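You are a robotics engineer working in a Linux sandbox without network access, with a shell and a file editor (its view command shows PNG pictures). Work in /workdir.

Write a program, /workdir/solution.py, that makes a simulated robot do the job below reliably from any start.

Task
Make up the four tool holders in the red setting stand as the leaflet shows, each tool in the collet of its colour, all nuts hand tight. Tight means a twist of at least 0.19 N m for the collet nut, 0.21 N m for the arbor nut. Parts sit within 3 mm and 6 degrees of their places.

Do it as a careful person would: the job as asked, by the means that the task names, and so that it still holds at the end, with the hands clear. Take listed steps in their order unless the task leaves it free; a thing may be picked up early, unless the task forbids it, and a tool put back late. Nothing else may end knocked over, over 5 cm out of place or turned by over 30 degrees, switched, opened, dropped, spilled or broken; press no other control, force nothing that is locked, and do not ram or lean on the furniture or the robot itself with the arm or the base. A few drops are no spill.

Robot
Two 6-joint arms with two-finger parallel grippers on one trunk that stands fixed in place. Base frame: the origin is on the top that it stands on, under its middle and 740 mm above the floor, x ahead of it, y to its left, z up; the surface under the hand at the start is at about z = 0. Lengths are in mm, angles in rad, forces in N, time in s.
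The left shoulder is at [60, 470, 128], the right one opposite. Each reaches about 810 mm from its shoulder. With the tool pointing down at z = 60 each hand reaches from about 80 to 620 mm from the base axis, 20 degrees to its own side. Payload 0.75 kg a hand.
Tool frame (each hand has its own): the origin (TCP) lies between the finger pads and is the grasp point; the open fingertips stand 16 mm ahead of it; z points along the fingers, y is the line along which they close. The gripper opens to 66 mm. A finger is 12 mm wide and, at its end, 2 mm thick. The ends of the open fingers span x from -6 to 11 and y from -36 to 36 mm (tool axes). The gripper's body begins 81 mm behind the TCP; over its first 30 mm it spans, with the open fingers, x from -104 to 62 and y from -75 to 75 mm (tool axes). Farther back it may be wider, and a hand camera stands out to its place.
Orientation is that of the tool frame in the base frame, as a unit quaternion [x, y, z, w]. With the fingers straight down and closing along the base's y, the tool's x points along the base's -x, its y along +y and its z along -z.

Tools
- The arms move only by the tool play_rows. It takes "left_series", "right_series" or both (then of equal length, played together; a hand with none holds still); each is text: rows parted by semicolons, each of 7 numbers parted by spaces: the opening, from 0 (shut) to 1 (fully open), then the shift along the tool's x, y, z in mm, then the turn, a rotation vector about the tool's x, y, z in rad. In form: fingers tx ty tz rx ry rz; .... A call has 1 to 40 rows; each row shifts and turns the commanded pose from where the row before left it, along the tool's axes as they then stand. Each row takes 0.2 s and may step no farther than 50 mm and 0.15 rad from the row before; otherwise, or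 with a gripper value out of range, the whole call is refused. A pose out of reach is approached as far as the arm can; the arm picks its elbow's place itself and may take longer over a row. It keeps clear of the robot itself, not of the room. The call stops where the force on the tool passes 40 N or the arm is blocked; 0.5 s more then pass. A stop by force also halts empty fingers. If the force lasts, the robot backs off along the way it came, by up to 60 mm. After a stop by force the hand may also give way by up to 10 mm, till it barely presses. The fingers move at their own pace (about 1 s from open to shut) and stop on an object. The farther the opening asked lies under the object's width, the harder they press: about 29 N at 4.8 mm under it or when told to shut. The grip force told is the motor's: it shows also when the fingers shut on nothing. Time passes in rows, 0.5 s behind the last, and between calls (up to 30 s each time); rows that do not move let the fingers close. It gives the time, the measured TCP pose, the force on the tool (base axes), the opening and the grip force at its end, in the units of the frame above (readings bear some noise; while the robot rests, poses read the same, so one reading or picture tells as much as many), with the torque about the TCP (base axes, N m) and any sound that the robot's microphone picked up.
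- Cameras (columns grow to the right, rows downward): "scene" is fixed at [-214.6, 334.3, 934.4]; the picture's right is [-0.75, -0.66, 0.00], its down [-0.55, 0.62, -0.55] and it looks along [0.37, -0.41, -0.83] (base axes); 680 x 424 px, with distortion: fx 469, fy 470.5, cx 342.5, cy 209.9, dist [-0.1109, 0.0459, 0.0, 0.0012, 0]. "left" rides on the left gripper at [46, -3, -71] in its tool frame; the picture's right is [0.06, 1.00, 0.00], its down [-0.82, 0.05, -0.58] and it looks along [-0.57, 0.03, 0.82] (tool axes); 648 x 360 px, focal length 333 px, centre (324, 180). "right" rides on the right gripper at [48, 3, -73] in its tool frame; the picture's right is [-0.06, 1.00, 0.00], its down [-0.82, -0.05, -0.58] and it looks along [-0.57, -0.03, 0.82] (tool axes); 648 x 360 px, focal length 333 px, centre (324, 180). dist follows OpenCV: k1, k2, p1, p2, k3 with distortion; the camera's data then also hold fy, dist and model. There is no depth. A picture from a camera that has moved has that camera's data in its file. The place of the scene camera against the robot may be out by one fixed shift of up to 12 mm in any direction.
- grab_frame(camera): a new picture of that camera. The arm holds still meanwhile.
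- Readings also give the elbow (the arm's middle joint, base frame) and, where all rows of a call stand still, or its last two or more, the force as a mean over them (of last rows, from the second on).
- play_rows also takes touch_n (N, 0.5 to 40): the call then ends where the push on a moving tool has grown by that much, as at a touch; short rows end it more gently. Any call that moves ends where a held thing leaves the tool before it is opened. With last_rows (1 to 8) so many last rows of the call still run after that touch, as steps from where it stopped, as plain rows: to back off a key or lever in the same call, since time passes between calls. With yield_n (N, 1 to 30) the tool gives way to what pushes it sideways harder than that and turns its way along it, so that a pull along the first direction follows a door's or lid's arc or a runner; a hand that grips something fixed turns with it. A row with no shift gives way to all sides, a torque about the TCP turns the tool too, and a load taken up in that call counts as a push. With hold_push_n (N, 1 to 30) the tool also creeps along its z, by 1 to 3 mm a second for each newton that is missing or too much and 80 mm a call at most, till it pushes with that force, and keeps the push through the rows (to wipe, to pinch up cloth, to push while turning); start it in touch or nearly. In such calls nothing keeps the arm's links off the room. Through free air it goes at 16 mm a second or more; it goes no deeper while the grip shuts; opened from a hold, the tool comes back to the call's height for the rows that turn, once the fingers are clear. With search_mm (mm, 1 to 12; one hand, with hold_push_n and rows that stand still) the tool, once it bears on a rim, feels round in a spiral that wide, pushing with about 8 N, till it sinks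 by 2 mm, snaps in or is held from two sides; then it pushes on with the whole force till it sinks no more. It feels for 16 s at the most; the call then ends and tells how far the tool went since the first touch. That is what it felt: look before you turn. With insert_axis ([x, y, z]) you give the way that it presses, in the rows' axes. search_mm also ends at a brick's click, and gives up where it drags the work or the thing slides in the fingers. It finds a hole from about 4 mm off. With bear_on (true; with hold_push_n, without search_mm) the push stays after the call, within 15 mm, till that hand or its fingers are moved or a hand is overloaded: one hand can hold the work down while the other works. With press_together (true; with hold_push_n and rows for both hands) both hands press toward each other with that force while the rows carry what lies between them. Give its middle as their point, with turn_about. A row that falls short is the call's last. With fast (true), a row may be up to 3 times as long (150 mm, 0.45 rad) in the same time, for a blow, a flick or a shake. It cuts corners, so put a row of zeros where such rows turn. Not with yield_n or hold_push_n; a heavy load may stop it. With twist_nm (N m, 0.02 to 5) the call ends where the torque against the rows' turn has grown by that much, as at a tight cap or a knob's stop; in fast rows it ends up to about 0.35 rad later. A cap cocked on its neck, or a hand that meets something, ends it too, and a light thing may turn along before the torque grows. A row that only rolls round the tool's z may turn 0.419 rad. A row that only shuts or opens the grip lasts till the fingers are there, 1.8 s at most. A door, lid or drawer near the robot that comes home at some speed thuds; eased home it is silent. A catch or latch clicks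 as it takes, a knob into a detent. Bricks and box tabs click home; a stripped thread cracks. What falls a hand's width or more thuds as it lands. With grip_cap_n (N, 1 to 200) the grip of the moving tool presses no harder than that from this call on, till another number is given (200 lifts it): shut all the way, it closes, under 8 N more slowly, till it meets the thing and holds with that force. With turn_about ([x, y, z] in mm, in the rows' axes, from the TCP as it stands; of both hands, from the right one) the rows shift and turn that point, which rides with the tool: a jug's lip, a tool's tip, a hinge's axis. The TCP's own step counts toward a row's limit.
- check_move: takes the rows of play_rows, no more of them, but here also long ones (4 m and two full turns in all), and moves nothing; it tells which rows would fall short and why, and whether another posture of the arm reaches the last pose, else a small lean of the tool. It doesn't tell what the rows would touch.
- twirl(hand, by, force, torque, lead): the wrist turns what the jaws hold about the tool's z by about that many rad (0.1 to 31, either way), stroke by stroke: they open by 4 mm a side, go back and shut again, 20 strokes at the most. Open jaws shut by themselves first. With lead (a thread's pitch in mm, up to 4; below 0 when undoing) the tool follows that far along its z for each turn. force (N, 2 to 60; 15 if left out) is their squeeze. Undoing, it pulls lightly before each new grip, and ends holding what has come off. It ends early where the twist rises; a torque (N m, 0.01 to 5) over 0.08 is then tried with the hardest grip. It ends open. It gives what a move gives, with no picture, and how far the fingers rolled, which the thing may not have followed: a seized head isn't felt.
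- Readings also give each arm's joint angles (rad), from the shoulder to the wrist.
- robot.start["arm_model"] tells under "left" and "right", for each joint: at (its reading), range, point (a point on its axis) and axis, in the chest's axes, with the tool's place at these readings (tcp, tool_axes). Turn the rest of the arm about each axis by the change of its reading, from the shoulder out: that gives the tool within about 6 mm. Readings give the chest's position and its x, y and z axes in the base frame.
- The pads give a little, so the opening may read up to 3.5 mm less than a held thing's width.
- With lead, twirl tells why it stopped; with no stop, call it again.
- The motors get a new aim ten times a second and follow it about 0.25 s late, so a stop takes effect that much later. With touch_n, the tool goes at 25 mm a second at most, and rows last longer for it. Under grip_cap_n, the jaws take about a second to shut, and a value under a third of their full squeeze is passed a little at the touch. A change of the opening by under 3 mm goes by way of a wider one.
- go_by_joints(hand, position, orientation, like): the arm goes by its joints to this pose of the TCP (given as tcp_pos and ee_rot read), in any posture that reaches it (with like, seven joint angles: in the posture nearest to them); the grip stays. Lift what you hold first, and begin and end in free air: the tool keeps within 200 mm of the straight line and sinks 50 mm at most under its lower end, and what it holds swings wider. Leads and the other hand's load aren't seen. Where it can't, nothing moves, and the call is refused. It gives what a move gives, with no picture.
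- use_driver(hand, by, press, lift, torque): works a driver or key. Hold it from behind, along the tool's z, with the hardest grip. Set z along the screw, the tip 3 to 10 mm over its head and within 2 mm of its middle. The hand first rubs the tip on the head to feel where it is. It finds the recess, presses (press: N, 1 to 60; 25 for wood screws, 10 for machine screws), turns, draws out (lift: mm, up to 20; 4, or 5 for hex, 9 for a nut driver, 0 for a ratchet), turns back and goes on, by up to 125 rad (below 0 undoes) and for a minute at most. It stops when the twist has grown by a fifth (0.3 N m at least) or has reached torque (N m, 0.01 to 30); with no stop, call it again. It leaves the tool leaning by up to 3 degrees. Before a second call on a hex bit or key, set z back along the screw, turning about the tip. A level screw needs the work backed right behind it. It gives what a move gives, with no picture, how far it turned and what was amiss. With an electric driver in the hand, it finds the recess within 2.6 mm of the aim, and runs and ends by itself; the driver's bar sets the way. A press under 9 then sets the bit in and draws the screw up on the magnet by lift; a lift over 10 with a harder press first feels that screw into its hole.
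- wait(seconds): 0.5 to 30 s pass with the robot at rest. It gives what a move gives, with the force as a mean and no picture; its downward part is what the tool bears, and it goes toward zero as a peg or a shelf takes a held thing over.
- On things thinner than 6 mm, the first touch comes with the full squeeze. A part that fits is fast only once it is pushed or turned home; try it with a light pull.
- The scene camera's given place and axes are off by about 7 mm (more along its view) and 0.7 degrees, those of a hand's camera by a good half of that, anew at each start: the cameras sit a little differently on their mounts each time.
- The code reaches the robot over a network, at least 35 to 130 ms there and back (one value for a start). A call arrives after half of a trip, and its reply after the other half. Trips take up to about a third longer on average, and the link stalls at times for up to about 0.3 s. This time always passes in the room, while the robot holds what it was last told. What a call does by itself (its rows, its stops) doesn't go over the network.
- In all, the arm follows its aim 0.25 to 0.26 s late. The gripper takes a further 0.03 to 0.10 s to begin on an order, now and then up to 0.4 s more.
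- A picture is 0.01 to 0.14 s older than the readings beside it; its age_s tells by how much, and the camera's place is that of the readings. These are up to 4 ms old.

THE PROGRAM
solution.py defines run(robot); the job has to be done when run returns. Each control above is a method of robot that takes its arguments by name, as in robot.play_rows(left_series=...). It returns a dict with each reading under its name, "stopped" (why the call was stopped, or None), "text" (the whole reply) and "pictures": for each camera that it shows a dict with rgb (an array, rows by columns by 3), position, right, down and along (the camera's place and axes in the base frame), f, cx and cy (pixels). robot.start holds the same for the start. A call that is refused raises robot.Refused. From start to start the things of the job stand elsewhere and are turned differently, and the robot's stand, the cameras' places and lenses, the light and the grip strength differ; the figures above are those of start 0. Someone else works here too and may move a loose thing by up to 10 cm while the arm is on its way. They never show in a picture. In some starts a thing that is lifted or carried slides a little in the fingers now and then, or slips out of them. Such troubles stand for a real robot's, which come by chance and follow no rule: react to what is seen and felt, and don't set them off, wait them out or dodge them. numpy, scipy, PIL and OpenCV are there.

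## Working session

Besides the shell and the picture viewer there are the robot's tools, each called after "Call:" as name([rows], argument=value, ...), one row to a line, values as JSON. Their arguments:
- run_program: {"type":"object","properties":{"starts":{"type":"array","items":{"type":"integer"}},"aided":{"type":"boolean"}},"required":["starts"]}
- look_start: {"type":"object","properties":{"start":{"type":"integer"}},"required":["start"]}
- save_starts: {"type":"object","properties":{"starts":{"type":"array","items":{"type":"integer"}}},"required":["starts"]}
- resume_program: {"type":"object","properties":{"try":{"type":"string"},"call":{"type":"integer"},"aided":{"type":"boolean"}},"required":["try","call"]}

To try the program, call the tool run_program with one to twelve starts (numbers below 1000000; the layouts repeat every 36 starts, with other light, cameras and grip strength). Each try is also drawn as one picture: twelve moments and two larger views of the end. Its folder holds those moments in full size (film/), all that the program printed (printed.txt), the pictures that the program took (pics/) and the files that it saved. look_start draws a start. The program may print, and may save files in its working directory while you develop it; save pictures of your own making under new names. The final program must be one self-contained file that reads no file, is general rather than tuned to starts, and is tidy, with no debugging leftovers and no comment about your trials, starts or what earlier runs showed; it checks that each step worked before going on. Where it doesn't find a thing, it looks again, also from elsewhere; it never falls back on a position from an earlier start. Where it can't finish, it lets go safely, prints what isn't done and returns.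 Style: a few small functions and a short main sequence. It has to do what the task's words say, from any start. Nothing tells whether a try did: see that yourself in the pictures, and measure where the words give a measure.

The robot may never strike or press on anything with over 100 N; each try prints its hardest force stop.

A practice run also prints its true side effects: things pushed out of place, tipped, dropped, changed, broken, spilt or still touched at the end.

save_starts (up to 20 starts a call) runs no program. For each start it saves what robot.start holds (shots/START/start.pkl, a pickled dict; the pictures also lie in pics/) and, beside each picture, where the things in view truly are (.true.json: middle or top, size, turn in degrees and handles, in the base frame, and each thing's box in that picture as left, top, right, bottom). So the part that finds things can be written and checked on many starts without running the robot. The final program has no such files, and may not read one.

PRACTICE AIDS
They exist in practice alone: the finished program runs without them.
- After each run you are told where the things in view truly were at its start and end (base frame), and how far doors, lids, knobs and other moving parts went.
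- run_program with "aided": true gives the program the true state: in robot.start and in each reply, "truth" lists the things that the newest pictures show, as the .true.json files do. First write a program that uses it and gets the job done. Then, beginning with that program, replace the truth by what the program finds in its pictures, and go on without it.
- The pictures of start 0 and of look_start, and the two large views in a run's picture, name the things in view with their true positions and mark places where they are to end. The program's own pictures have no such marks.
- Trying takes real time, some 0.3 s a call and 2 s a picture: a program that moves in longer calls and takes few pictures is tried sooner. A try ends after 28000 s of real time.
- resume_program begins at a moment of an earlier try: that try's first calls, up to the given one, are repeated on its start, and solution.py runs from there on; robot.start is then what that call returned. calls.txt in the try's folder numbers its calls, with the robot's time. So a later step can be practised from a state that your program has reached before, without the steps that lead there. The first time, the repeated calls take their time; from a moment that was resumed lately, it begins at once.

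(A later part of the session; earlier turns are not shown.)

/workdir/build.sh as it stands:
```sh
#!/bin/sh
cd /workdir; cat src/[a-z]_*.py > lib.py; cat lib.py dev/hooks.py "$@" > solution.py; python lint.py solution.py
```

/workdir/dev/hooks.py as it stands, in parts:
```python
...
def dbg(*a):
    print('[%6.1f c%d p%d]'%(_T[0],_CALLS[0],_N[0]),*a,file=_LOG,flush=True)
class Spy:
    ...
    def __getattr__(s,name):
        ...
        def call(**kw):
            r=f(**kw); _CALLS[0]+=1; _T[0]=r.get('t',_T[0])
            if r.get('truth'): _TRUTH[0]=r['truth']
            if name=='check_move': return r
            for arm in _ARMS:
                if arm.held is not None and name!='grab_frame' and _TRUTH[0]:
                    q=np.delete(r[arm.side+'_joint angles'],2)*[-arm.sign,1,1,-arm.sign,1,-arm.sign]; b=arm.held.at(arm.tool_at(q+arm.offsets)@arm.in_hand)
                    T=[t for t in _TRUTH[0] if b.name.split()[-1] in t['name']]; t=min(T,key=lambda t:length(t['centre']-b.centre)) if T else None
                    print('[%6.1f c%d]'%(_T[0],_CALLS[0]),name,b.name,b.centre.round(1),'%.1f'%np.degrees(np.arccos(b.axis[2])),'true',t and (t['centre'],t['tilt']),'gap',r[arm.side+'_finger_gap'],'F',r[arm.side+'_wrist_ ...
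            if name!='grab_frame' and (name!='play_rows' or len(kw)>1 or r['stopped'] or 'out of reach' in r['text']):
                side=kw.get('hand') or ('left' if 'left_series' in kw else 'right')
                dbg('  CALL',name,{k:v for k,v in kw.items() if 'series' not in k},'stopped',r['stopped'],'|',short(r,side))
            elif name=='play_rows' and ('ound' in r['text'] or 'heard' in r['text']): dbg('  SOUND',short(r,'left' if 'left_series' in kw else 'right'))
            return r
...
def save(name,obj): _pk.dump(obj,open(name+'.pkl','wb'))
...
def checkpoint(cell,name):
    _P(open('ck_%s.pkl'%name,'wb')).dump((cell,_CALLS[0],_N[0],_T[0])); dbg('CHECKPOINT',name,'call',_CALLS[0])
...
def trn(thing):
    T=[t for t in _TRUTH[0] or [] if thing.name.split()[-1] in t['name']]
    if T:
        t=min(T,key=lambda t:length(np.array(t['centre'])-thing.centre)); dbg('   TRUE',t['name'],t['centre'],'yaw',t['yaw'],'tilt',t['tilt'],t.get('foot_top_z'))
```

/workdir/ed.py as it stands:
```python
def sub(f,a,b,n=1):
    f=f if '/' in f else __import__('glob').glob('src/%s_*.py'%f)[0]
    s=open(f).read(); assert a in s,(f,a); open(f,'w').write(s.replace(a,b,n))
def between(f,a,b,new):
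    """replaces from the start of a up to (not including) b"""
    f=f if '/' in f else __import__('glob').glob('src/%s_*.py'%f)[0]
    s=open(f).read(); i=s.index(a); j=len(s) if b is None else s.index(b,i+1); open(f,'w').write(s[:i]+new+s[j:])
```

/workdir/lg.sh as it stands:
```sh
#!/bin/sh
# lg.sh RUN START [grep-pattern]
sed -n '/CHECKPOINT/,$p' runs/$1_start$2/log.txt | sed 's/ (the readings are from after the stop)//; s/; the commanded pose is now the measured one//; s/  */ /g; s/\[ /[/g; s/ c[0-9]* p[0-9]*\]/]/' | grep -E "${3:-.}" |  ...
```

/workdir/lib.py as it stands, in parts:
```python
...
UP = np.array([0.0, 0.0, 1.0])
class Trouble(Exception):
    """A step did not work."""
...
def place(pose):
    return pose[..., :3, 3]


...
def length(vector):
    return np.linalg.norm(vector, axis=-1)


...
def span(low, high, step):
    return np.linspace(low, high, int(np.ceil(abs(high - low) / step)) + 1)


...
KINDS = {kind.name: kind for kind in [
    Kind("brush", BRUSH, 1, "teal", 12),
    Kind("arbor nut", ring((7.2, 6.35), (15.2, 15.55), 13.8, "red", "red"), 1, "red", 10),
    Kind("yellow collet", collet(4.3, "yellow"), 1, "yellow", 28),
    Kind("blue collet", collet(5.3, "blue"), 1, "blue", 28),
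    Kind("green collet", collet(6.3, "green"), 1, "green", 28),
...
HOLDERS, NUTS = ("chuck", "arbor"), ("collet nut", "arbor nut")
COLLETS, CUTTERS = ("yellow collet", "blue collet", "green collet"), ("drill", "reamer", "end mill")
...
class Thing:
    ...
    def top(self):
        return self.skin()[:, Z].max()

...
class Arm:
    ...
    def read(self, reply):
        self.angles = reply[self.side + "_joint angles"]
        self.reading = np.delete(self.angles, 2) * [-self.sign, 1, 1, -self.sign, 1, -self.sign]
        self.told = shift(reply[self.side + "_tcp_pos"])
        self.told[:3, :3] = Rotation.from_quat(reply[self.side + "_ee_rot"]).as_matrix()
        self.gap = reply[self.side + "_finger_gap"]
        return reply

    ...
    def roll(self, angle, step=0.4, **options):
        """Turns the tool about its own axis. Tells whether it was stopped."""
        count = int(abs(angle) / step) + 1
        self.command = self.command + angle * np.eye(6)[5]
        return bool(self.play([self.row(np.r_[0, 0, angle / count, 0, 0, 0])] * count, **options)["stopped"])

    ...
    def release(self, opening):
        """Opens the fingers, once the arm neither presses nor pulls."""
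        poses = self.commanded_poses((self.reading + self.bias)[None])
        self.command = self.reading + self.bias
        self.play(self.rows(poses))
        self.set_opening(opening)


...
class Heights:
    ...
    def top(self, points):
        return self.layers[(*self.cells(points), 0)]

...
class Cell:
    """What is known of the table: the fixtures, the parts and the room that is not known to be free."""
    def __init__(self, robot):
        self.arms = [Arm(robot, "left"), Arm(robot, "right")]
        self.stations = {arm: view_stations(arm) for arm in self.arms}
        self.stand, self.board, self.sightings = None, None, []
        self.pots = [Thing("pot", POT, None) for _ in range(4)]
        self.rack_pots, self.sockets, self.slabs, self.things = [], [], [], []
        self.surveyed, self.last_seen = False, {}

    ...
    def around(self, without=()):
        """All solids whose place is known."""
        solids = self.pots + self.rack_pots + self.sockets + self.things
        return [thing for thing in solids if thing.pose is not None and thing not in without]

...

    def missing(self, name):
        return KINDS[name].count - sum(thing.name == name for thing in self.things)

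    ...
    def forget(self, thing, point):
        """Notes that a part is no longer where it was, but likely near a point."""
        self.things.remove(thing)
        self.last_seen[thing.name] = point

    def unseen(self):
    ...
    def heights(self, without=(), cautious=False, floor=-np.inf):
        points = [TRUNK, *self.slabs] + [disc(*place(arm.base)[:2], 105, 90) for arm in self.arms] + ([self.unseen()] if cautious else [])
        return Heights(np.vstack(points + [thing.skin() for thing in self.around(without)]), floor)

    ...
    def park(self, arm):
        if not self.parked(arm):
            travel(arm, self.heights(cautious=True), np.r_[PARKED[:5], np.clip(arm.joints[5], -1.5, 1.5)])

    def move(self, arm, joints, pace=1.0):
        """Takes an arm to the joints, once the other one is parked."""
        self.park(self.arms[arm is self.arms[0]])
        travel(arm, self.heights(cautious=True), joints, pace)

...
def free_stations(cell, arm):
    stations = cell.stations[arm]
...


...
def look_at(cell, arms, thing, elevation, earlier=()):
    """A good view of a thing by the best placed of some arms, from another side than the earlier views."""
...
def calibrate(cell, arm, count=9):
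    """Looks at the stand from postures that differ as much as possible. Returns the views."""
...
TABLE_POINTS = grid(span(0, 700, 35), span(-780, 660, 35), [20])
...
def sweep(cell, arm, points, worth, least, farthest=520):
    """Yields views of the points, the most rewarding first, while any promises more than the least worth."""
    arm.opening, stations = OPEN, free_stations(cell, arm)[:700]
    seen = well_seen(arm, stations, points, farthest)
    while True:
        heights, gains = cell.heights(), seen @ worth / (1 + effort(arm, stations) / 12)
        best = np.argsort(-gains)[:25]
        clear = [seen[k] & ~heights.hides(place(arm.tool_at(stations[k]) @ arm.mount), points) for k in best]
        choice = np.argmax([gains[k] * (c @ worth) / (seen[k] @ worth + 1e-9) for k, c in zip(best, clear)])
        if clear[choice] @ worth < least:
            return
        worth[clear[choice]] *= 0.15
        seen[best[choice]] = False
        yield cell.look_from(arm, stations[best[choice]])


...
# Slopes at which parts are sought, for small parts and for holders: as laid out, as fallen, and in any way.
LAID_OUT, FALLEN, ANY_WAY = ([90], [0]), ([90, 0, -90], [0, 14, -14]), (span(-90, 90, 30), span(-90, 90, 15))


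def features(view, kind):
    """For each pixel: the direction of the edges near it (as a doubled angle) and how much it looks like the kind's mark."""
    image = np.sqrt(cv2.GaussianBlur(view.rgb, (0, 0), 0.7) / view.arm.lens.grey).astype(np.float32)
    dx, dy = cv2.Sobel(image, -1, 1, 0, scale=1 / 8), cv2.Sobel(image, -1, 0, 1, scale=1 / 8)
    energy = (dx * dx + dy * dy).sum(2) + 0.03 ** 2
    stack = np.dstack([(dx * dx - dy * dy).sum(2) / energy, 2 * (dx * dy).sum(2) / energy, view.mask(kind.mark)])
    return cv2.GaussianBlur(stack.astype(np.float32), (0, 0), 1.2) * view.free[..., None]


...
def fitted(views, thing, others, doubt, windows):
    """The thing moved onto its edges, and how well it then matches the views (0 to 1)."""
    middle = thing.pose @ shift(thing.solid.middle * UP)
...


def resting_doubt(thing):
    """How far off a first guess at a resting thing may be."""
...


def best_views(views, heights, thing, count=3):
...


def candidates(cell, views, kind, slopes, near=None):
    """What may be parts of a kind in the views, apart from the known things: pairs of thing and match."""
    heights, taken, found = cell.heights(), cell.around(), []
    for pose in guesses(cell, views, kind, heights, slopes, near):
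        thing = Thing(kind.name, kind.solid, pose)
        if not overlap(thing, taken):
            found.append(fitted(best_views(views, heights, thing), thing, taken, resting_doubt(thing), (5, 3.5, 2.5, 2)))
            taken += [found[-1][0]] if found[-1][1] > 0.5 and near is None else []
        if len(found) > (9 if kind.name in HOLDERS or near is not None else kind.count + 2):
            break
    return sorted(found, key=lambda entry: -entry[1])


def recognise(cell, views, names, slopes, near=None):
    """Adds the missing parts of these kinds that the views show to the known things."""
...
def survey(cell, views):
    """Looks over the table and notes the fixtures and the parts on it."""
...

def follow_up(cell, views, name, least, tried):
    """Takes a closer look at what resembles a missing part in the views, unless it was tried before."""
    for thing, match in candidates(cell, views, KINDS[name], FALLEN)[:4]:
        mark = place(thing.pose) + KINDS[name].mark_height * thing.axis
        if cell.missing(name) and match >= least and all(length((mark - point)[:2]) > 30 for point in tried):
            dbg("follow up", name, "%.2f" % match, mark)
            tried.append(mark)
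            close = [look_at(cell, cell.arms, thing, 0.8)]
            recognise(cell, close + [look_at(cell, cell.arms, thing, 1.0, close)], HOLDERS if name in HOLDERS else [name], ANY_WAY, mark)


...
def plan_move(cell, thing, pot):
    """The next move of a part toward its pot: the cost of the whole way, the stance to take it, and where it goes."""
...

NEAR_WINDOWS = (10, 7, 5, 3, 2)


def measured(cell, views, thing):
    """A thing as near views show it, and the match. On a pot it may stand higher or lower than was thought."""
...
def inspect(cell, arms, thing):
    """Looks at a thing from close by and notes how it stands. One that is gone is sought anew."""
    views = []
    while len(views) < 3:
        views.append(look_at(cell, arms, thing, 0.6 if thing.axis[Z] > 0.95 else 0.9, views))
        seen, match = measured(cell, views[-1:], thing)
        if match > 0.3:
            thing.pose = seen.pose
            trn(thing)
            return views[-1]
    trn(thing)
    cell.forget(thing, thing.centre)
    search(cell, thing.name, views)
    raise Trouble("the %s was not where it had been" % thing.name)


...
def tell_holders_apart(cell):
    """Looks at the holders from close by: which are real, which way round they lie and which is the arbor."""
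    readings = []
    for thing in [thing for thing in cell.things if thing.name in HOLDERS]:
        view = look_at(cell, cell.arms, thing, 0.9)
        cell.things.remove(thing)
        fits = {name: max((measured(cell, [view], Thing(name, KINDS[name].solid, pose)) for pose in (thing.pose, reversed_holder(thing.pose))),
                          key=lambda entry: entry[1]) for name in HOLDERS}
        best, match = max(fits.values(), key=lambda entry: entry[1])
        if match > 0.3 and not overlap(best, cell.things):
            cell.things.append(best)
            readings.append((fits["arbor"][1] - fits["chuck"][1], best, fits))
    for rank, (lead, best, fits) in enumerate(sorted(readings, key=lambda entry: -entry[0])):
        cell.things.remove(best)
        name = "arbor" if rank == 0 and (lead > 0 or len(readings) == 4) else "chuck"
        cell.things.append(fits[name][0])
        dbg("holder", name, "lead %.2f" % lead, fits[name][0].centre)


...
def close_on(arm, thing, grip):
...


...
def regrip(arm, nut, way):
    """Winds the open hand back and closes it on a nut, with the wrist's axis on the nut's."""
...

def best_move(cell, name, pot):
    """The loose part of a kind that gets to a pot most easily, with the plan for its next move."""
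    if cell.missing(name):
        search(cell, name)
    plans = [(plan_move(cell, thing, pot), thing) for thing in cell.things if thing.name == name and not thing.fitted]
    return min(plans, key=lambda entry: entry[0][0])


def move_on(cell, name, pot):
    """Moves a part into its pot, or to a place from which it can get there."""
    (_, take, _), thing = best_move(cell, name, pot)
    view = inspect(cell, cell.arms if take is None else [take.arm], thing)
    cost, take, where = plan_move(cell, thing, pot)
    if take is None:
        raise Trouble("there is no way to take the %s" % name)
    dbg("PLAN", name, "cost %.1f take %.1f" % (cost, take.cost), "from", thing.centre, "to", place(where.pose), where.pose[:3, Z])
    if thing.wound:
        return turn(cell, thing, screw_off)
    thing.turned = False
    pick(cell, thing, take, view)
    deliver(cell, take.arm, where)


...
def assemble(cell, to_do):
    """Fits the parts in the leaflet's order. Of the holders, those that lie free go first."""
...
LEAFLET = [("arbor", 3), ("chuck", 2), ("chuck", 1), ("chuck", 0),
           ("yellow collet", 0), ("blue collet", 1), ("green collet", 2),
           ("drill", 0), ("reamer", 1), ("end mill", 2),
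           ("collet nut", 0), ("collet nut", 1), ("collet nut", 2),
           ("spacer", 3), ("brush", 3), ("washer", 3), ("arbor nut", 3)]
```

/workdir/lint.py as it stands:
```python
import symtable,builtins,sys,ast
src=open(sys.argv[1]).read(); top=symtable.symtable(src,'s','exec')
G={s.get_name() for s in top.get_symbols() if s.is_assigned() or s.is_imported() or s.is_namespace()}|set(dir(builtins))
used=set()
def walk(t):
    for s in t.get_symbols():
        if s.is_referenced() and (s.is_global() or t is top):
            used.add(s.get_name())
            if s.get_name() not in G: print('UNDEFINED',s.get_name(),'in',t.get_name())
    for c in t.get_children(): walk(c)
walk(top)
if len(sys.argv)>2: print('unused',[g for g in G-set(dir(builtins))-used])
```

View /workdir/tmp/a.png

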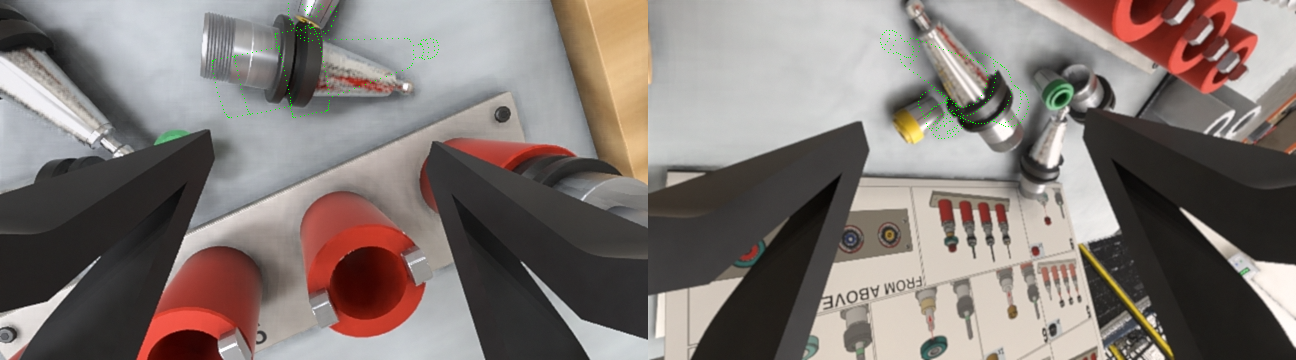

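```bash
cd /workdir; cat > tmp/e5.py <<'E'
from ed import *
between('h','def follow_up(',None,'''def forget_gone(cell, views):
    """Forgets the loose parts that near views should show but do not. Cutters show too faintly for that."""
    for thing in cell.loose(set(KINDS) - set(CUTTERS)):
        near = [view for view in views if length(view.eye - thing.centre) < 330]
        near = best_views(near, cell.heights([thing]), thing) if near else []
        if near and fitted(near, thing, cell.around([thing]), resting_doubt(thing), NEAR_WINDOWS)[1] < 0.1:
            dbg("gone", thing.name, thing.centre)
            cell.forget(thing, thing.centre)


def follow_up(cell, views, name, least, tried):
    """Takes a closer look at what resembles a missing part in the views, unless it was tried before."""
    forget_gone(cell, views[-3:])
    for thing, match in candidates(cell, views, KINDS[name], FALLEN)[:4]:
        mark = place(thing.pose) + KINDS[name].mark_height * thing.axis
        if cell.missing(name) and match >= least and all(length((mark - point)[:2]) > 30 for point in tried):
            dbg("follow up", name, "%.2f" % match, mark)
            tried.append(mark)
            with suppress(Trouble):
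                close = [look_at(cell, cell.arms, thing, 0.8)]
                close.append(look_at(cell, cell.arms, thing, 1.0, close))
                forget_gone(cell, close)
                recognise(cell, close, HOLDERS if name in HOLDERS else [name], ANY_WAY, mark)


def search(cell, name, earlier):
    """Seeks the missing parts of a kind: by earlier views, around the place where one was last, then all over the table."""
    tried, last = [], cell.last_seen.get(name, place(cell.stand))
    if earlier:
        follow_up(cell, earlier, name, 0.1, tried)
    for radius in (130, 280, 1500):
        points, views = TABLE_POINTS[length((TABLE_POINTS - last)[:, :2]) < radius], []
        worth = (cell.heights().top(points) < points[:, Z] + 30).astype(float)
        for arm in sorted(cell.arms, key=lambda arm: length(place(arm.base) - last)):
            for view in sweep(cell, arm, points, worth, 0.08 * len(points) ** 0.7, 400) if cell.missing(name) else ():
                views.append(view)
                follow_up(cell, [view], name, 0.25, tried)
                if not cell.missing(name):
                    return
        if views and cell.missing(name):
            follow_up(cell, views, name, 0.05, tried)


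def seek_missing(cell, needed=None, earlier=()):
    """Searches once for each kind of part that is missing, and up to three times for the one that is needed now."""
    for name in list(KINDS) * 2:
        while cell.missing(name) and cell.searches[name] < (3 if name == needed and not cell.loose([name]) else 1):
            cell.searches[name] += 1
            dbg("SEARCH", name)
            search(cell, name, earlier)


''')
sub('j','NEAR_WINDOWS = (10, 7, 5, 3, 2)\n\n\n','')
sub('h','def features(','''FAR_WINDOWS, NEAR_WINDOWS = (5, 3.5, 2.5, 2), (10, 7, 5, 3, 2)   # pixels within which edges are sought, step by step


def features(''')
sub('h','span(-90, 90, 15))\n\n\nFAR','span(-90, 90, 15))\nFAR')
sub('h','resting_doubt(thing), (5, 3.5, 2.5, 2))','resting_doubt(thing), FAR_WINDOWS)')
sub('f','self.surveyed, self.last_seen = False, {}','''self.surveyed, self.last_seen, self.searches = False, {}, dict.fromkeys(KINDS, 0)
        self.chance = np.random.default_rng(0)''')
sub('f','        self.last_seen[thing.name] = point\n','        self.last_seen[thing.name], self.searches[thing.name] = point, 0\n')
sub('f','    def missing(self','''    def loose(self, names):
        return [thing for thing in self.things if thing.name in names and not thing.fitted and thing.pose is not None]

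    def missing(self''')
sub('f','free_stations(cell, arm)[:700]','cell.chance.permutation(free_stations(cell, arm))[:700]')
sub('j','''    search(cell, thing.name, views)
''','''    seek_missing(cell, earlier=views)
''')
between('j','def best_move(','    view = inspect','''def best_move(cell, name, pot):
    """The loose part of a kind that gets to a pot most easily, with the plan for its next move."""
    plans = [(plan_move(cell, thing, pot), thing) for thing in cell.loose([name])]
    return min(plans, key=lambda entry: entry[0][0], default=((np.inf, None, None), None))


def move_on(cell, name, pot):
    """Moves a part into its pot, or to a place from which it can get there."""
    seek_missing(cell, name)
    (_, take, _), thing = best_move(cell, name, pot)
    if thing is None:
        raise Trouble("the %s is not to be found" % name)
''')
sub('j','''    for thing in [thing for thing in cell.things if thing.name in HOLDERS]:''','''    for thing in cell.loose(HOLDERS):''')
sub('dev/hooks.py','''    T=[t for t in _TRUTH[0] or [] if thing.name.split()[-1] in t['name']]''','''    T=[t for t in _TRUTH[0] or [] if tname(t)==thing.name]''')
sub('dev/hooks.py','''if b.name.split()[-1] in t['name']]''','''if tname(t)==b.name]''')
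open('dev/hooks.py','a').write('''
def tname(t): return {'collet chuck':'chuck','brush arbor':'arbor','spacer sleeve':'spacer','deburring brush':'brush','brush washer':'washer'}.get(t['name'],t['name'])
''')
E
python tmp/e5.py; cat > dev/r7.py <<'E'

def test_tight(arm,nut):
    if not TEST: return
    for k,(way,tq) in enumerate([(-1,0.21),(1,0.6),(1,5)] if nut.name=='arbor nut' or TEST>1 else [(-1,0.19)]):
        regrip(arm,nut,1); arm.roll(0.01); q=arm.reading[5]
        if way<0: arm.release(arm.grip.width+14); arm.roll(1.5); close_on(arm,nut,arm.grip); q=arm.reading[5]
        for i in range(8 if tq>1 else 1):
            st=arm.roll(way*(0.1 if tq>1 else 0.8),0.03,twist_nm=tq); r=arm.robot.wait(seconds=0.5); arm.read(r)
            dbg('TEST',way,tq,'stopped',st,'angle %.3f'%(arm.reading[5]-q),'lag %.3f'%(arm.command[5]-arm.reading[5]),r[arm.side+'_ft_torque'],arm.gap); trn(nut)
        arm.release(arm.grip.width+14)
@guarded
def run(robot):
    cell=Cell(robot)
    views=[v for arm in cell.arms for v in calibrate(cell,arm,10)]
    survey(cell,views)
    save('cal',([a.errors for a in cell.arms],cell.stand,[(s[0].side,)+s[1:] for s in cell.sightings],[a.lens.grey for a in cell.arms]))
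    dbg([n for n in KINDS if cell.missing(n)]); checkpoint(cell,'survey')
    tell_holders_apart(cell)
    seek_missing(cell,earlier=views)
    to_do=list(JOBS)
    try: assemble(cell,to_do)
    except Trouble as e: dbg('GAVE UP',e); print('GAVE UP',e,to_do[0])
    for arm in cell.arms: cell.park(arm)
JOBS=LEAFLET; TEST=0
if _os.getcwd().endswith('start0'): JOBS=LEAFLET[:1]+LEAFLET[-4:]; TEST=2
if _os.getcwd().endswith('start3'): JOBS=[('chuck',1),('blue collet',1),('reamer',1),('collet nut',1)]; TEST=2
E
./build.sh dev/r7.py
```

```text
UNDEFINED self in top
UNDEFINED self in top
UNDEFINED points in top
```

Call:
run_program(starts=[0,3], aided=true)

```text
start 0: the program ran to its end; ended at 683 s after 629 calls; force stops 0; side effects: none; picture: runs/022_start0/film.png
truly, at the start (base frame, mm): collet chuck middle [167.0, 158.0, 22.0], turned -90.0 degrees; yellow collet middle [491.0, -497.0, 17.0], turned -177.0 degrees; drill middle [415.0, -369.0, 56.0], turned -88.0 degrees; collet chuck middle [185.0, 236.0, 22.0], turned 129.0 degrees; blue collet middle [502.0, -370.0, 17.0], turned 143.0 degrees; reamer middle [410.0, -225.0, 58.0], turned -88.0 degrees; collet chuck middle [376.0, -5.0, 20.0], turned 145.0 degrees; green collet middle [438.0, -116.0, 17.0], turned -142.0 degrees; end mill middle [412.0, -297.0, 50.0], turned -88.0 degrees; brush arbor middle [373.0, 217.0, 23.0], turned -111.0 degrees; spacer sleeve middle [206.0, -205.0, 32.0], turned -88.0 degrees; deburring brush middle [208.0, -275.0, 31.0], turned -88.0 degrees; brush washer middle [211.0, -348.0, 29.0], turned -88.0 degrees; collet nut middle [356.0, -210.0, 35.0], turned 162.0 degrees; collet nut middle [293.0, -302.0, 35.0], turned -88.0 degrees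; collet nut middle [307.0, -393.0, 35.0], turned -164.0 degrees
truly, at the end (base frame, mm): collet chuck middle [167.0, 158.0, 22.0], turned -90.0 degrees; yellow collet middle [491.0, -497.0, 17.0], turned -177.0 degrees; drill middle [415.0, -369.0, 56.0], turned -88.0 degrees; collet chuck middle [185.0, 236.0, 22.0], turned 129.0 degrees; blue collet middle [502.0, -370.0, 17.0], turned 143.0 degrees; reamer middle [410.0, -225.0, 58.0], turned -88.0 degrees; collet chuck middle [376.0, -5.0, 20.0], turned 145.0 degrees; green collet middle [438.0, -116.0, 17.0], turned -142.0 degrees; end mill middle [412.0, -297.0, 50.0], turned -88.0 degrees; brush arbor middle [295.0, -98.0, 91.0], turned 89.0 degrees; spacer sleeve middle [295.0, -98.0, 126.0], turned -109.0 degrees; deburring brush middle [295.0, -98.0, 141.0], turned -80.0 degrees; brush washer middle [295.0, -98.0, 152.0], turned -99.0 degrees; collet nut middle [356.0, -210.0, 35.0], turned 162.0 degrees; collet nut middle [293.0, -302.0, 35.0], turned -88.0 degrees; collet nut middle [307.0, -393.0, 35.0], turned -164.0 degrees
Starting over: the right hand was stopped
Starting over: the right hand was stopped

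start 3: the program ran to its end; ended at 664 s after 604 calls; force stops 0; side effects: none; picture: runs/022_start3/film.png
truly, at the start (base frame, mm): collet chuck middle [423.0, 271.0, 22.0], turned -147.0 degrees; yellow collet middle [371.0, -28.0, 17.0], turned 0.0 degrees; drill middle [443.0, -275.0, 56.0], turned -91.0 degrees; collet chuck middle [312.0, 593.0, 23.0], turned 34.0 degrees; blue collet middle [598.0, -166.0, 17.0], turned -53.0 degrees; reamer middle [446.0, -131.0, 58.0], turned -91.0 degrees; collet chuck middle [441.0, 147.0, 22.0], turned 132.0 degrees; green collet middle [476.0, -368.0, 17.0], turned -62.0 degrees; end mill middle [444.0, -203.0, 50.0], turned -91.0 degrees; brush arbor middle [194.0, 233.0, 22.0], turned -72.0 degrees; spacer sleeve middle [222.0, -112.0, 32.0], turned -7.0 degrees; deburring brush middle [242.0, -169.0, 31.0], turned -91.0 degrees; brush washer middle [241.0, -242.0, 29.0], turned -91.0 degrees; collet nut middle [326.0, -129.0, 35.0], turned -91.0 degrees; collet nut middle [324.0, -201.0, 35.0], turned -91.0 degrees; collet nut middle [300.0, -280.0, 35.0], turned 28.0 degrees
truly, at the end (base frame, mm): collet chuck middle [423.0, 271.0, 22.0], turned -147.0 degrees; yellow collet middle [371.0, -28.0, 17.0], turned 0.0 degrees; drill middle [443.0, -275.0, 56.0], turned -91.0 degrees; collet chuck middle [295.0, 173.0, 77.0], turned -91.0 degrees; blue collet middle [295.0, 173.0, 135.0], turned -90.0 degrees; reamer middle [295.0, 173.0, 168.0], turned 31.0 degrees; collet chuck middle [441.0, 147.0, 22.0], turned 132.0 degrees; green collet middle [476.0, -368.0, 17.0], turned -62.0 degrees; end mill middle [444.0, -203.0, 50.0], turned -91.0 degrees; brush arbor middle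 [194.0, 233.0, 22.0], turned -72.0 degrees; spacer sleeve middle [222.0, -112.0, 32.0], turned -7.0 degrees; deburring brush middle [242.0, -169.0, 31.0], turned -91.0 degrees; brush washer middle [241.0, -242.0, 29.0], turned -91.0 degrees; collet nut middle [326.0, -129.0, 35.0], turned -91.0 degrees; collet nut middle [295.0, 173.0, 142.0], turned 66.0 degrees; collet nut middle [300.0, -280.0, 35.0], turned 28.0 degrees
```

```bash
cd /workdir; ./lg.sh 022 0 "" 260 | grep -v "go_by_joints" | sed -n '/PLAN arbor nut/,$p' | grep -v "believed"; echo; ./lg.sh 022 0 "TROUBLE|stopped stopped|holder|SEAT|DONE|settle|felt|let go|keyed" 200 | head -60
```

```text
[442.7] PLAN arbor nut cost 0.2 take 0.2 from [210.15 -409.97 30.36] to [292.04 -98.86 165. ] [0. 0. 1.]
[447.2] look arbor nut pic [74] match 0.69 [-0.31 2.41 -0.44] at [209.83 -407.56 23.02] [0. 0. 1.]
[447.2] look arbor nut pic [73, 74] match 0.45 [0.33 0.15 -0.43] at [210.48 -409.83 23.03] [0. 0. 1.]
[447.2] TROUBLE the right hand was stopped
[455.0] look arbor nut pic [75] match 0.68 [1.64 3.37 -0.02] at [212.13 -406.45 23.01] [0. -0. 1.]
[455.0] PLAN arbor nut cost 0.1 take 0.1 from [212.13 -406.45 29.91] to [292.04 -98.86 165. ] [0. 0. 1.]
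[462.3] look arbor nut pic [76] match 0.62 [-0.58 -3.27 -0.01] at [211.55 -409.72 23. ] [-0. -0. 1.]
[462.3] look arbor nut pic [75, 76] match 0.62 [-0.74 -2.59 0.01] at [211.38 -409.04 23.02] [0. 0. 1.]
[462.3] TROUBLE the right hand was stopped
[469.7] look arbor nut pic [77] match 0.68 [2.34 -1.22 0.01] at [213.74 -410.27 23.02] [-0. 0. 1.]
[469.7] PLAN arbor nut cost 0.3 take 0.3 from [213.73 -410.26 29.92] to [292.04 -98.86 165. ] [0. 0. 1.]
[472.0] look arbor nut pic [78] match 0.72 [-1.39 1.57 0.01] at [212.35 -408.7 23.03] [-0. 0. 1.]
[472.0] look arbor nut pic [77, 78] match 0.52 [-1.37 1.58 0.02] at [212.38 -408.7 23.04] [-0. 0. 1.]
[473.3] settle 1 [0.73 -0.43 -0.62]
[474.5] settle 1 [-0.26 -0.11 -0.71]
[475.6] gripped arbor nut right h 20 tilt 0 gap 30.1
[477.4] load arbor nut pic 79 share 0.62 gap 30.1 [0.05 -0.04 -0.01 -0.52 -0.31 0.9 ]
[480.6] load arbor nut pic 80 share 0.67 gap 30.1 [0.03 -0.14 -0. -0.42 -0.1 0.58]
[480.6] target share 0.48 [2.09 -0.3 -0.71]
[485.9] settle 6 [0.41 -0.31 -0.06]
[503.7] CALL play_rows {'hold_push_n': 6, 'search_mm': 4, 'insert_axis': [-0.00034817110617437163, -0.0014264581630542405, 0.9999989219964134]} stopped None | the right tool went since the first touch: [-3.6, -6.3, -1.2] F[5.1, 12.9, 6.4] T[-0.11, -0.01, -0.02
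[503.7] felt in [-1.25 -2.43 0.61]
[503.7] put at [0.83 -2.73 -0.1 ]
[510.2] CALL play_rows {'twist_nm': 0.25} stopped None | F[4.3, 10.6, 7.7] T[-0.12, -0.16, 0.07] gap 30.1
[510.2] stroke 5.15 wound 5.1 False [-1.64 -4.31 19.54] gap 30.1
[512.0] released [1.5 -11.33 19.93]
[518.7] settle 4 [-0.59 0.57 -0.21]
[519.7] gripped arbor nut right h 20 tilt 0 gap 30.2
[526.6] CALL play_rows {'twist_nm': 0.25} stopped None | F[1.6, 1.1, 0.6] T[-0.11, 0.15, 0.07] gap 30.2
[526.6] stroke 5.56 wound 10.7 False [-2.73 -0.69 18.4 ] gap 30.2
[528.3] released [-2.2 0.16 19.74]
[533.6] settle 2 [0.18 0.15 0.68]
[534.7] gripped arbor nut right h 20 tilt 0 gap 30.4
[541.9] CALL play_rows {'twist_nm': 0.25} stopped None | F[0.4, 0.8, 5.4] T[-0.07, 0.0, 0.07] gap 30.2
[541.9] stroke 5.60 wound 16.3 False [-0.4 1.47 18.52] gap 30.2
[543.6] released [0.25 2.48 19.87]
[547.8] settle 1 [-0.22 -0.57 -0.86]
[548.7] gripped arbor nut right h 20 tilt 0 gap 30.8
[555.7] CALL play_rows {'twist_nm': 0.25} stopped None | F[-0.7, 0.9, 6.8] T[-0.12, 0.1, 0.08] gap 30.8
[555.7] stroke 5.58 wound 21.9 False [-1.18 0.23 17.6 ] gap 30.8
[557.4] released [-1.18 0.23 18.93]
[561.7] settle 1 [0.32 0.29 0.06]
[562.7] gripped arbor nut right h 20 tilt 0 gap 29.9
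[569.6] CALL play_rows {'twist_nm': 0.25} stopped None | F[0.2, 1.5, 6.3] T[-0.11, 0.14, 0.09] gap 29.9
[569.6] stroke 5.59 wound 27.5 False [-0.77 1.78 18.99] gap 29.9
[571.3] released [-0.24 0.98 20.32]
[575.7] settle 1 [-0.12 -0.32 0.33]
[576.8] gripped arbor nut right h 20 tilt 0 gap 30.4
[583.8] CALL play_rows {'twist_nm': 0.25} stopped None | F[-1.3, -0.4, 5.8] T[-0.01, 0.25, 0.1] gap 30.3
[583.8] stroke 5.58 wound 33.1 False [-1.17 1.29 17.64] gap 30.3
[585.5] released [-0.55 1.37 18.98]
[590.6] settle 2 [0.83 0.21 0.35]
[591.6] gripped arbor nut right h 20 tilt 0 gap 30.7
[598.5] CALL play_rows {'twist_nm': 0.25} stopped None | F[1.4, 2.4, 5.8] T[-0.05, -0.05, 0.07] gap 30.3
[598.5] stroke 5.58 wound 38.6 False [-1.4 1.68 18.34] gap 30.3
[600.2] released [-0.36 1.67 17.86]
[604.6] settle 1 [-0.52 -0.21 -0.34]
[605.5] gripped arbor nut right h 20 tilt 0 gap 30.1
[608.8] CALL play_rows {'twist_nm': 0.25} stopped stopped in row 10 (right hand): the torque grew by the amount asked | F[0.4, -0.2, -0.1] T[-0.03, -0.01, -0.29] gap 30.2
[608.8] stroke 1.59 wound 40.2 True [0.25 -2.19 18.35] gap 30.2
[610.5] released [0.71 -0.73 19.96]
[615.3] settle 4 [-0.57 -0.29 0.44]
[616.8] gripped arbor nut right h 20 tilt 0 gap 29.9
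[619.7] CALL play_rows {'twist_nm': 0.35} stopped stopped in row 6 (right hand): the torque grew by the amount asked | F[1.4, 1.5, 2.8] T[-0.18, 0.04, -0.15] gap 29.5
[619.7] stroke 0.27 wound 40.5 True [3.25 1.42 19.7 ] gap 29.5
[621.4] released [3.87 2.39 21.81]
[625.4] settle 4 [-0.41 0.47 -0.14]
[626.4] gripped arbor nut right h 20 tilt 0 gap 29.9
[631.1] gripped arbor nut right h 20 tilt 0 gap 30.3
[632.3] CALL play_rows {'twist_nm': 0.21} stopped stopped in row 4 (right hand): the torque grew by the amount asked | F[1.0, 1.2, 3.3] T[-0.08, 0.07, 0.19] gap 30.3
[633.4] CALL wait {'seconds': 0.5} stopped None | F[1.4, 2.1, 3.0] T[-0.06, 0.01, 0.09] gap 30.3
[633.4] TEST -1 0.21 stopped True angle -0.033 lag -0.004 [-0.06, 0.01, 0.09] 30.3
[638.0] settle 2 [0.58 -0.04 0.74]
[639.0] gripped arbor nut right h 20 tilt 0 gap 29.8
[647.0] CALL play_rows {'twist_nm': 0.6} stopped stopped in row 22 (right hand): the torque grew by the amount asked | F[0.8, 1.5, 1.9] T[-0.26, 0.12, -0.08] gap 29.1
[648.1] CALL wait {'seconds': 0.5} stopped None | F[1.5, 1.3, 2.2] T[-0.24, 0.12, -0.07] gap 29.1
[648.1] TEST 1 0.6 stopped True angle 0.590 lag 0.001 [-0.24, 0.12, -0.07] 29.1
[653.1] settle 3 [-0.2 -0.52 0.44]
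[654.2] gripped arbor nut right h 20 tilt 0 gap 30.0
[656.4] CALL play_rows {'twist_nm': 5} stopped None | F[-0.2, -3.0, 0.7] T[0.02, 0.01, 0.31] gap 30.0
[657.4] CALL wait {'seconds': 0.5} stopped None | F[0.1, -2.5, 0.8] T[-0.09, -0.1, 0.28] gap 30.0
[657.4] TEST 1 5 stopped False angle 0.090 lag 0.015 [-0.09, -0.1, 0.28] 30.0
[658.8] CALL play_rows {'twist_nm': 5} stopped None | F[0.8, -1.6, 0.8] T[-0.05, 0.02, 0.47] gap 30.2
[659.8] CALL wait {'seconds': 0.5} stopped None | F[0.1, -1.0, 1.4] T[-0.16, -0.05, 0.38] gap 30.2
[659.8] TEST 1 5 stopped False angle 0.179 lag 0.026 [-0.16, -0.05, 0.38] 30.2
[661.1] CALL play_rows {'twist_nm': 5} stopped None | F[2.7, 0.4, 2.7] T[-0.05, 0.04, 0.46] gap 30.3
[662.2] CALL wait {'seconds': 0.5} stopped None | F[1.5, -0.1, 2.6] T[-0.05, -0.02, 0.35] gap 30.3
[662.2] TEST 1 5 stopped False angle 0.286 lag 0.019 [-0.05, -0.02, 0.35] 30.3
[663.5] CALL play_rows {'twist_nm': 5} stopped None | F[1.8, -1.7, -0.3] T[0.22, -0.09, 0.56] gap 30.1
[664.6] CALL wait {'seconds': 0.5} stopped None | F[1.6, -1.5, 0.1] T[0.1, -0.14, 0.42] gap 30.1
[664.6] TEST 1 5 stopped False angle 0.384 lag 0.021 [0.1, -0.14, 0.42] 30.1
[665.9] CALL play_rows {'twist_nm': 5} stopped None | F[2.3, -0.7, 0.0] T[0.16, -0.07, 0.37] gap 29.3
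[667.0] CALL wait {'seconds': 0.5} stopped None | F[3.3, -1.0, 1.0] T[0.21, -0.09, 0.32] gap 29.2
[667.0] TEST 1 5 stopped False angle 0.483 lag 0.022 [0.21, -0.09, 0.32] 29.2
[668.3] CALL play_rows {'twist_nm': 5} stopped None | F[3.2, -0.9, 0.4] T[0.21, -0.04, 0.41] gap 29.2
[669.4] CALL wait {'seconds': 0.5} stopped None | F[1.9, -0.7, 0.5] T[0.34, -0.13, 0.34] gap 29.2
[669.4] TEST 1 5 stopped False angle 0.586 lag 0.019 [0.34, -0.13, 0.34] 29.2
[670.7] CALL play_rows {'twist_nm': 5} stopped None | F[4.6, -0.7, 2.2] T[-0.01, -0.06, 0.9] gap 28.6
[671.8] CALL wait {'seconds': 0.5} stopped None | F[4.3, -1.4, 2.9] T[-0.13, -0.04, 0.63] gap 28.6
[671.8] TEST 1 5 stopped False angle 0.673 lag 0.032 [-0.13, -0.04, 0.63] 28.6
[673.1] CALL play_rows {'twist_nm': 5} stopped None | F[4.6, -2.2, 1.3] T[0.07, -0.1, 0.33] gap 26.8
[674.1] CALL wait {'seconds': 0.5} stopped None | F[3.4, -1.4, 1.0] T[-0.03, -0.09, 0.25] gap 26.8
[674.1] TEST 1 5 stopped False angle 0.790 lag 0.015 [-0.03, -0.09, 0.25] 26.8
[680.0] look arbor nut pic [81] match 0.81 [0.12 -0.71 -1.66] at [294.27 -99.85 155.34] [-0. -0. 1.]
[680.0] SEAT arbor nut [2.22 -1. -1.66] tilt 0.1
[680.0] DONE arbor nut 3
[683.2] END cpu 75

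[190.9] holder arbor lead 0.16 [369.6 216.22 21.89]
[190.9] holder chuck lead -0.11 [372.46 -6.56 20.43]
[190.9] holder chuck lead -0.16 [164.21 157.58 22.2 ]
[190.9] holder chuck lead -0.17 [181.75 234.91 22.5 ]
[265.7] settle 1 [0.43 0.19 -1.82]
[267.8] settle 2 [-0.77 1.08 -0.27]
[292.7] settle 1 [-0.83 0.6 0.8 ]
[294.1] settle 1 [-0.88 -0.99 -1.68]
[297.8] settle 3 [0.12 -0.39 0.76]
[299.9] let go [0.08 -2.37 4.07]
[312.2] settle 1 [0.69 0.76 -0.5 ]
[313.6] settle 1 [0.46 -0.39 -0.66]
[316.6] CALL play_rows {'twist_nm': 0.25, 'hold_push_n': 4} stopped stopped in row 6 (right hand): the torque grew by the amount asked | F[0.6, 1.0, -0.4] T[-0.01, 0.01, -0.31] gap 35.6
[319.1] keyed, released [1.45 0.17 43. ]
[323.1] SEAT arbor [0.12 0.01 -0.92] tilt 1.0
[323.1] DONE arbor 3
[331.4] settle 1 [0.35 -0.82 -1.4 ]
[333.4] settle 2 [-0.91 -0.5 -0.74]
[341.1] settle 3 [0.27 0.59 0.1 ]
[362.2] felt in [0.66 -0.4 -1.07]
[364.1] let go [6.86 -5.35 -1.04]
[369.4] SEAT spacer [1.9 -0.56 -2.07] tilt 0.3
[369.4] DONE spacer 3
[375.2] settle 1 [-0.95 -1.05 0.3 ]
[376.4] settle 1 [-0.23 1.47 0.14]
[384.9] settle 3 [0.59 -0.54 -0.22]
[391.6] CALL play_rows {'hold_push_n': 6, 'search_mm': 4, 'insert_axis': [-0.008003351988053468, -0.0007042349335607904, 0.9999677246842091]} stopped stopped in row 3 (right hand): it sank and bears a
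[391.6] felt in [0.91 2.06 -0.61]
[393.3] let go [0.75 2.62 2.29]
[397.9] SEAT brush [0.68 -0.76 -1.13] tilt 0.2
[397.9] DONE brush 3
[403.7] settle 1 [-0.15 0.65 0.29]
[405.7] settle 2 [0.3 -0.38 0.29]
[414.2] settle 3 [0.67 -0.42 0.24]
[433.1] felt in [0.54 -2.64 -2.11]
[434.9] let go [3.77 -11.52 -2.31]
[439.9] SEAT washer [1.64 -0.41 -1.2 ] tilt 0.5
[439.9] DONE washer 3
[447.2] TROUBLE the right hand was stopped
[462.3] TROUBLE the right hand was stopped
[473.3] settle 1 [0.73 -0.43 -0.62]
[474.5] settle 1 [-0.26 -0.11 -0.71]
[485.9] settle 6 [0.41 -0.31 -0.06]
[503.7] felt in [-1.25 -2.43 0.61]
[518.7] settle 4 [-0.59 0.57 -0.21]
[533.6] settle 2 [0.18 0.15 0.68]
[547.8] settle 1 [-0.22 -0.57 -0.86]
[561.7] settle 1 [0.32 0.29 0.06]
[575.7] settle 1 [-0.12 -0.32 0.33]
[590.6] settle 2 [0.83 0.21 0.35]
[604.6] settle 1 [-0.52 -0.21 -0.34]
[608.8] CALL play_rows {'twist_nm': 0.25} stopped stopped in row 10 (right hand): the torque grew by the amount asked | F[0.4, -0.2, -0.1] T[-0.03, -0.01, -0.29] gap 30.2
[615.3] settle 4 [-0.57 -0.29 0.44]
[619.7] CALL play_rows {'twist_nm': 0.35} stopped stopped in row 6 (right hand): the torque grew by the amount asked | F[1.4, 1.5, 2.8] T[-0.18, 0.04, -0.15] gap 29.5
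[625.4] settle 4 [-0.41 0.47 -0.14]
[632.3] CALL play_rows {'twist_nm': 0.21} stopped stopped in row 4 (right hand): the torque grew by the amount asked | F[1.0, 1.2, 3.3] T[-0.08, 0.07, 0.19] gap 30.3
[638.0] settle 2 [0.58 -0.04 0.74]
[647.0] CALL play_rows {'twist_nm': 0.6} stopped stopped in row 22 (right hand): the torque grew by the amount asked | F[0.8, 1.5, 1.9] T[-0.26, 0.12, -0.08] gap 29.1
[653.1] settle 3 [-0.2 -0.52 0.44]
[680.0] SEAT arbor nut [2.22 -1. -1.66] tilt 0.1
```

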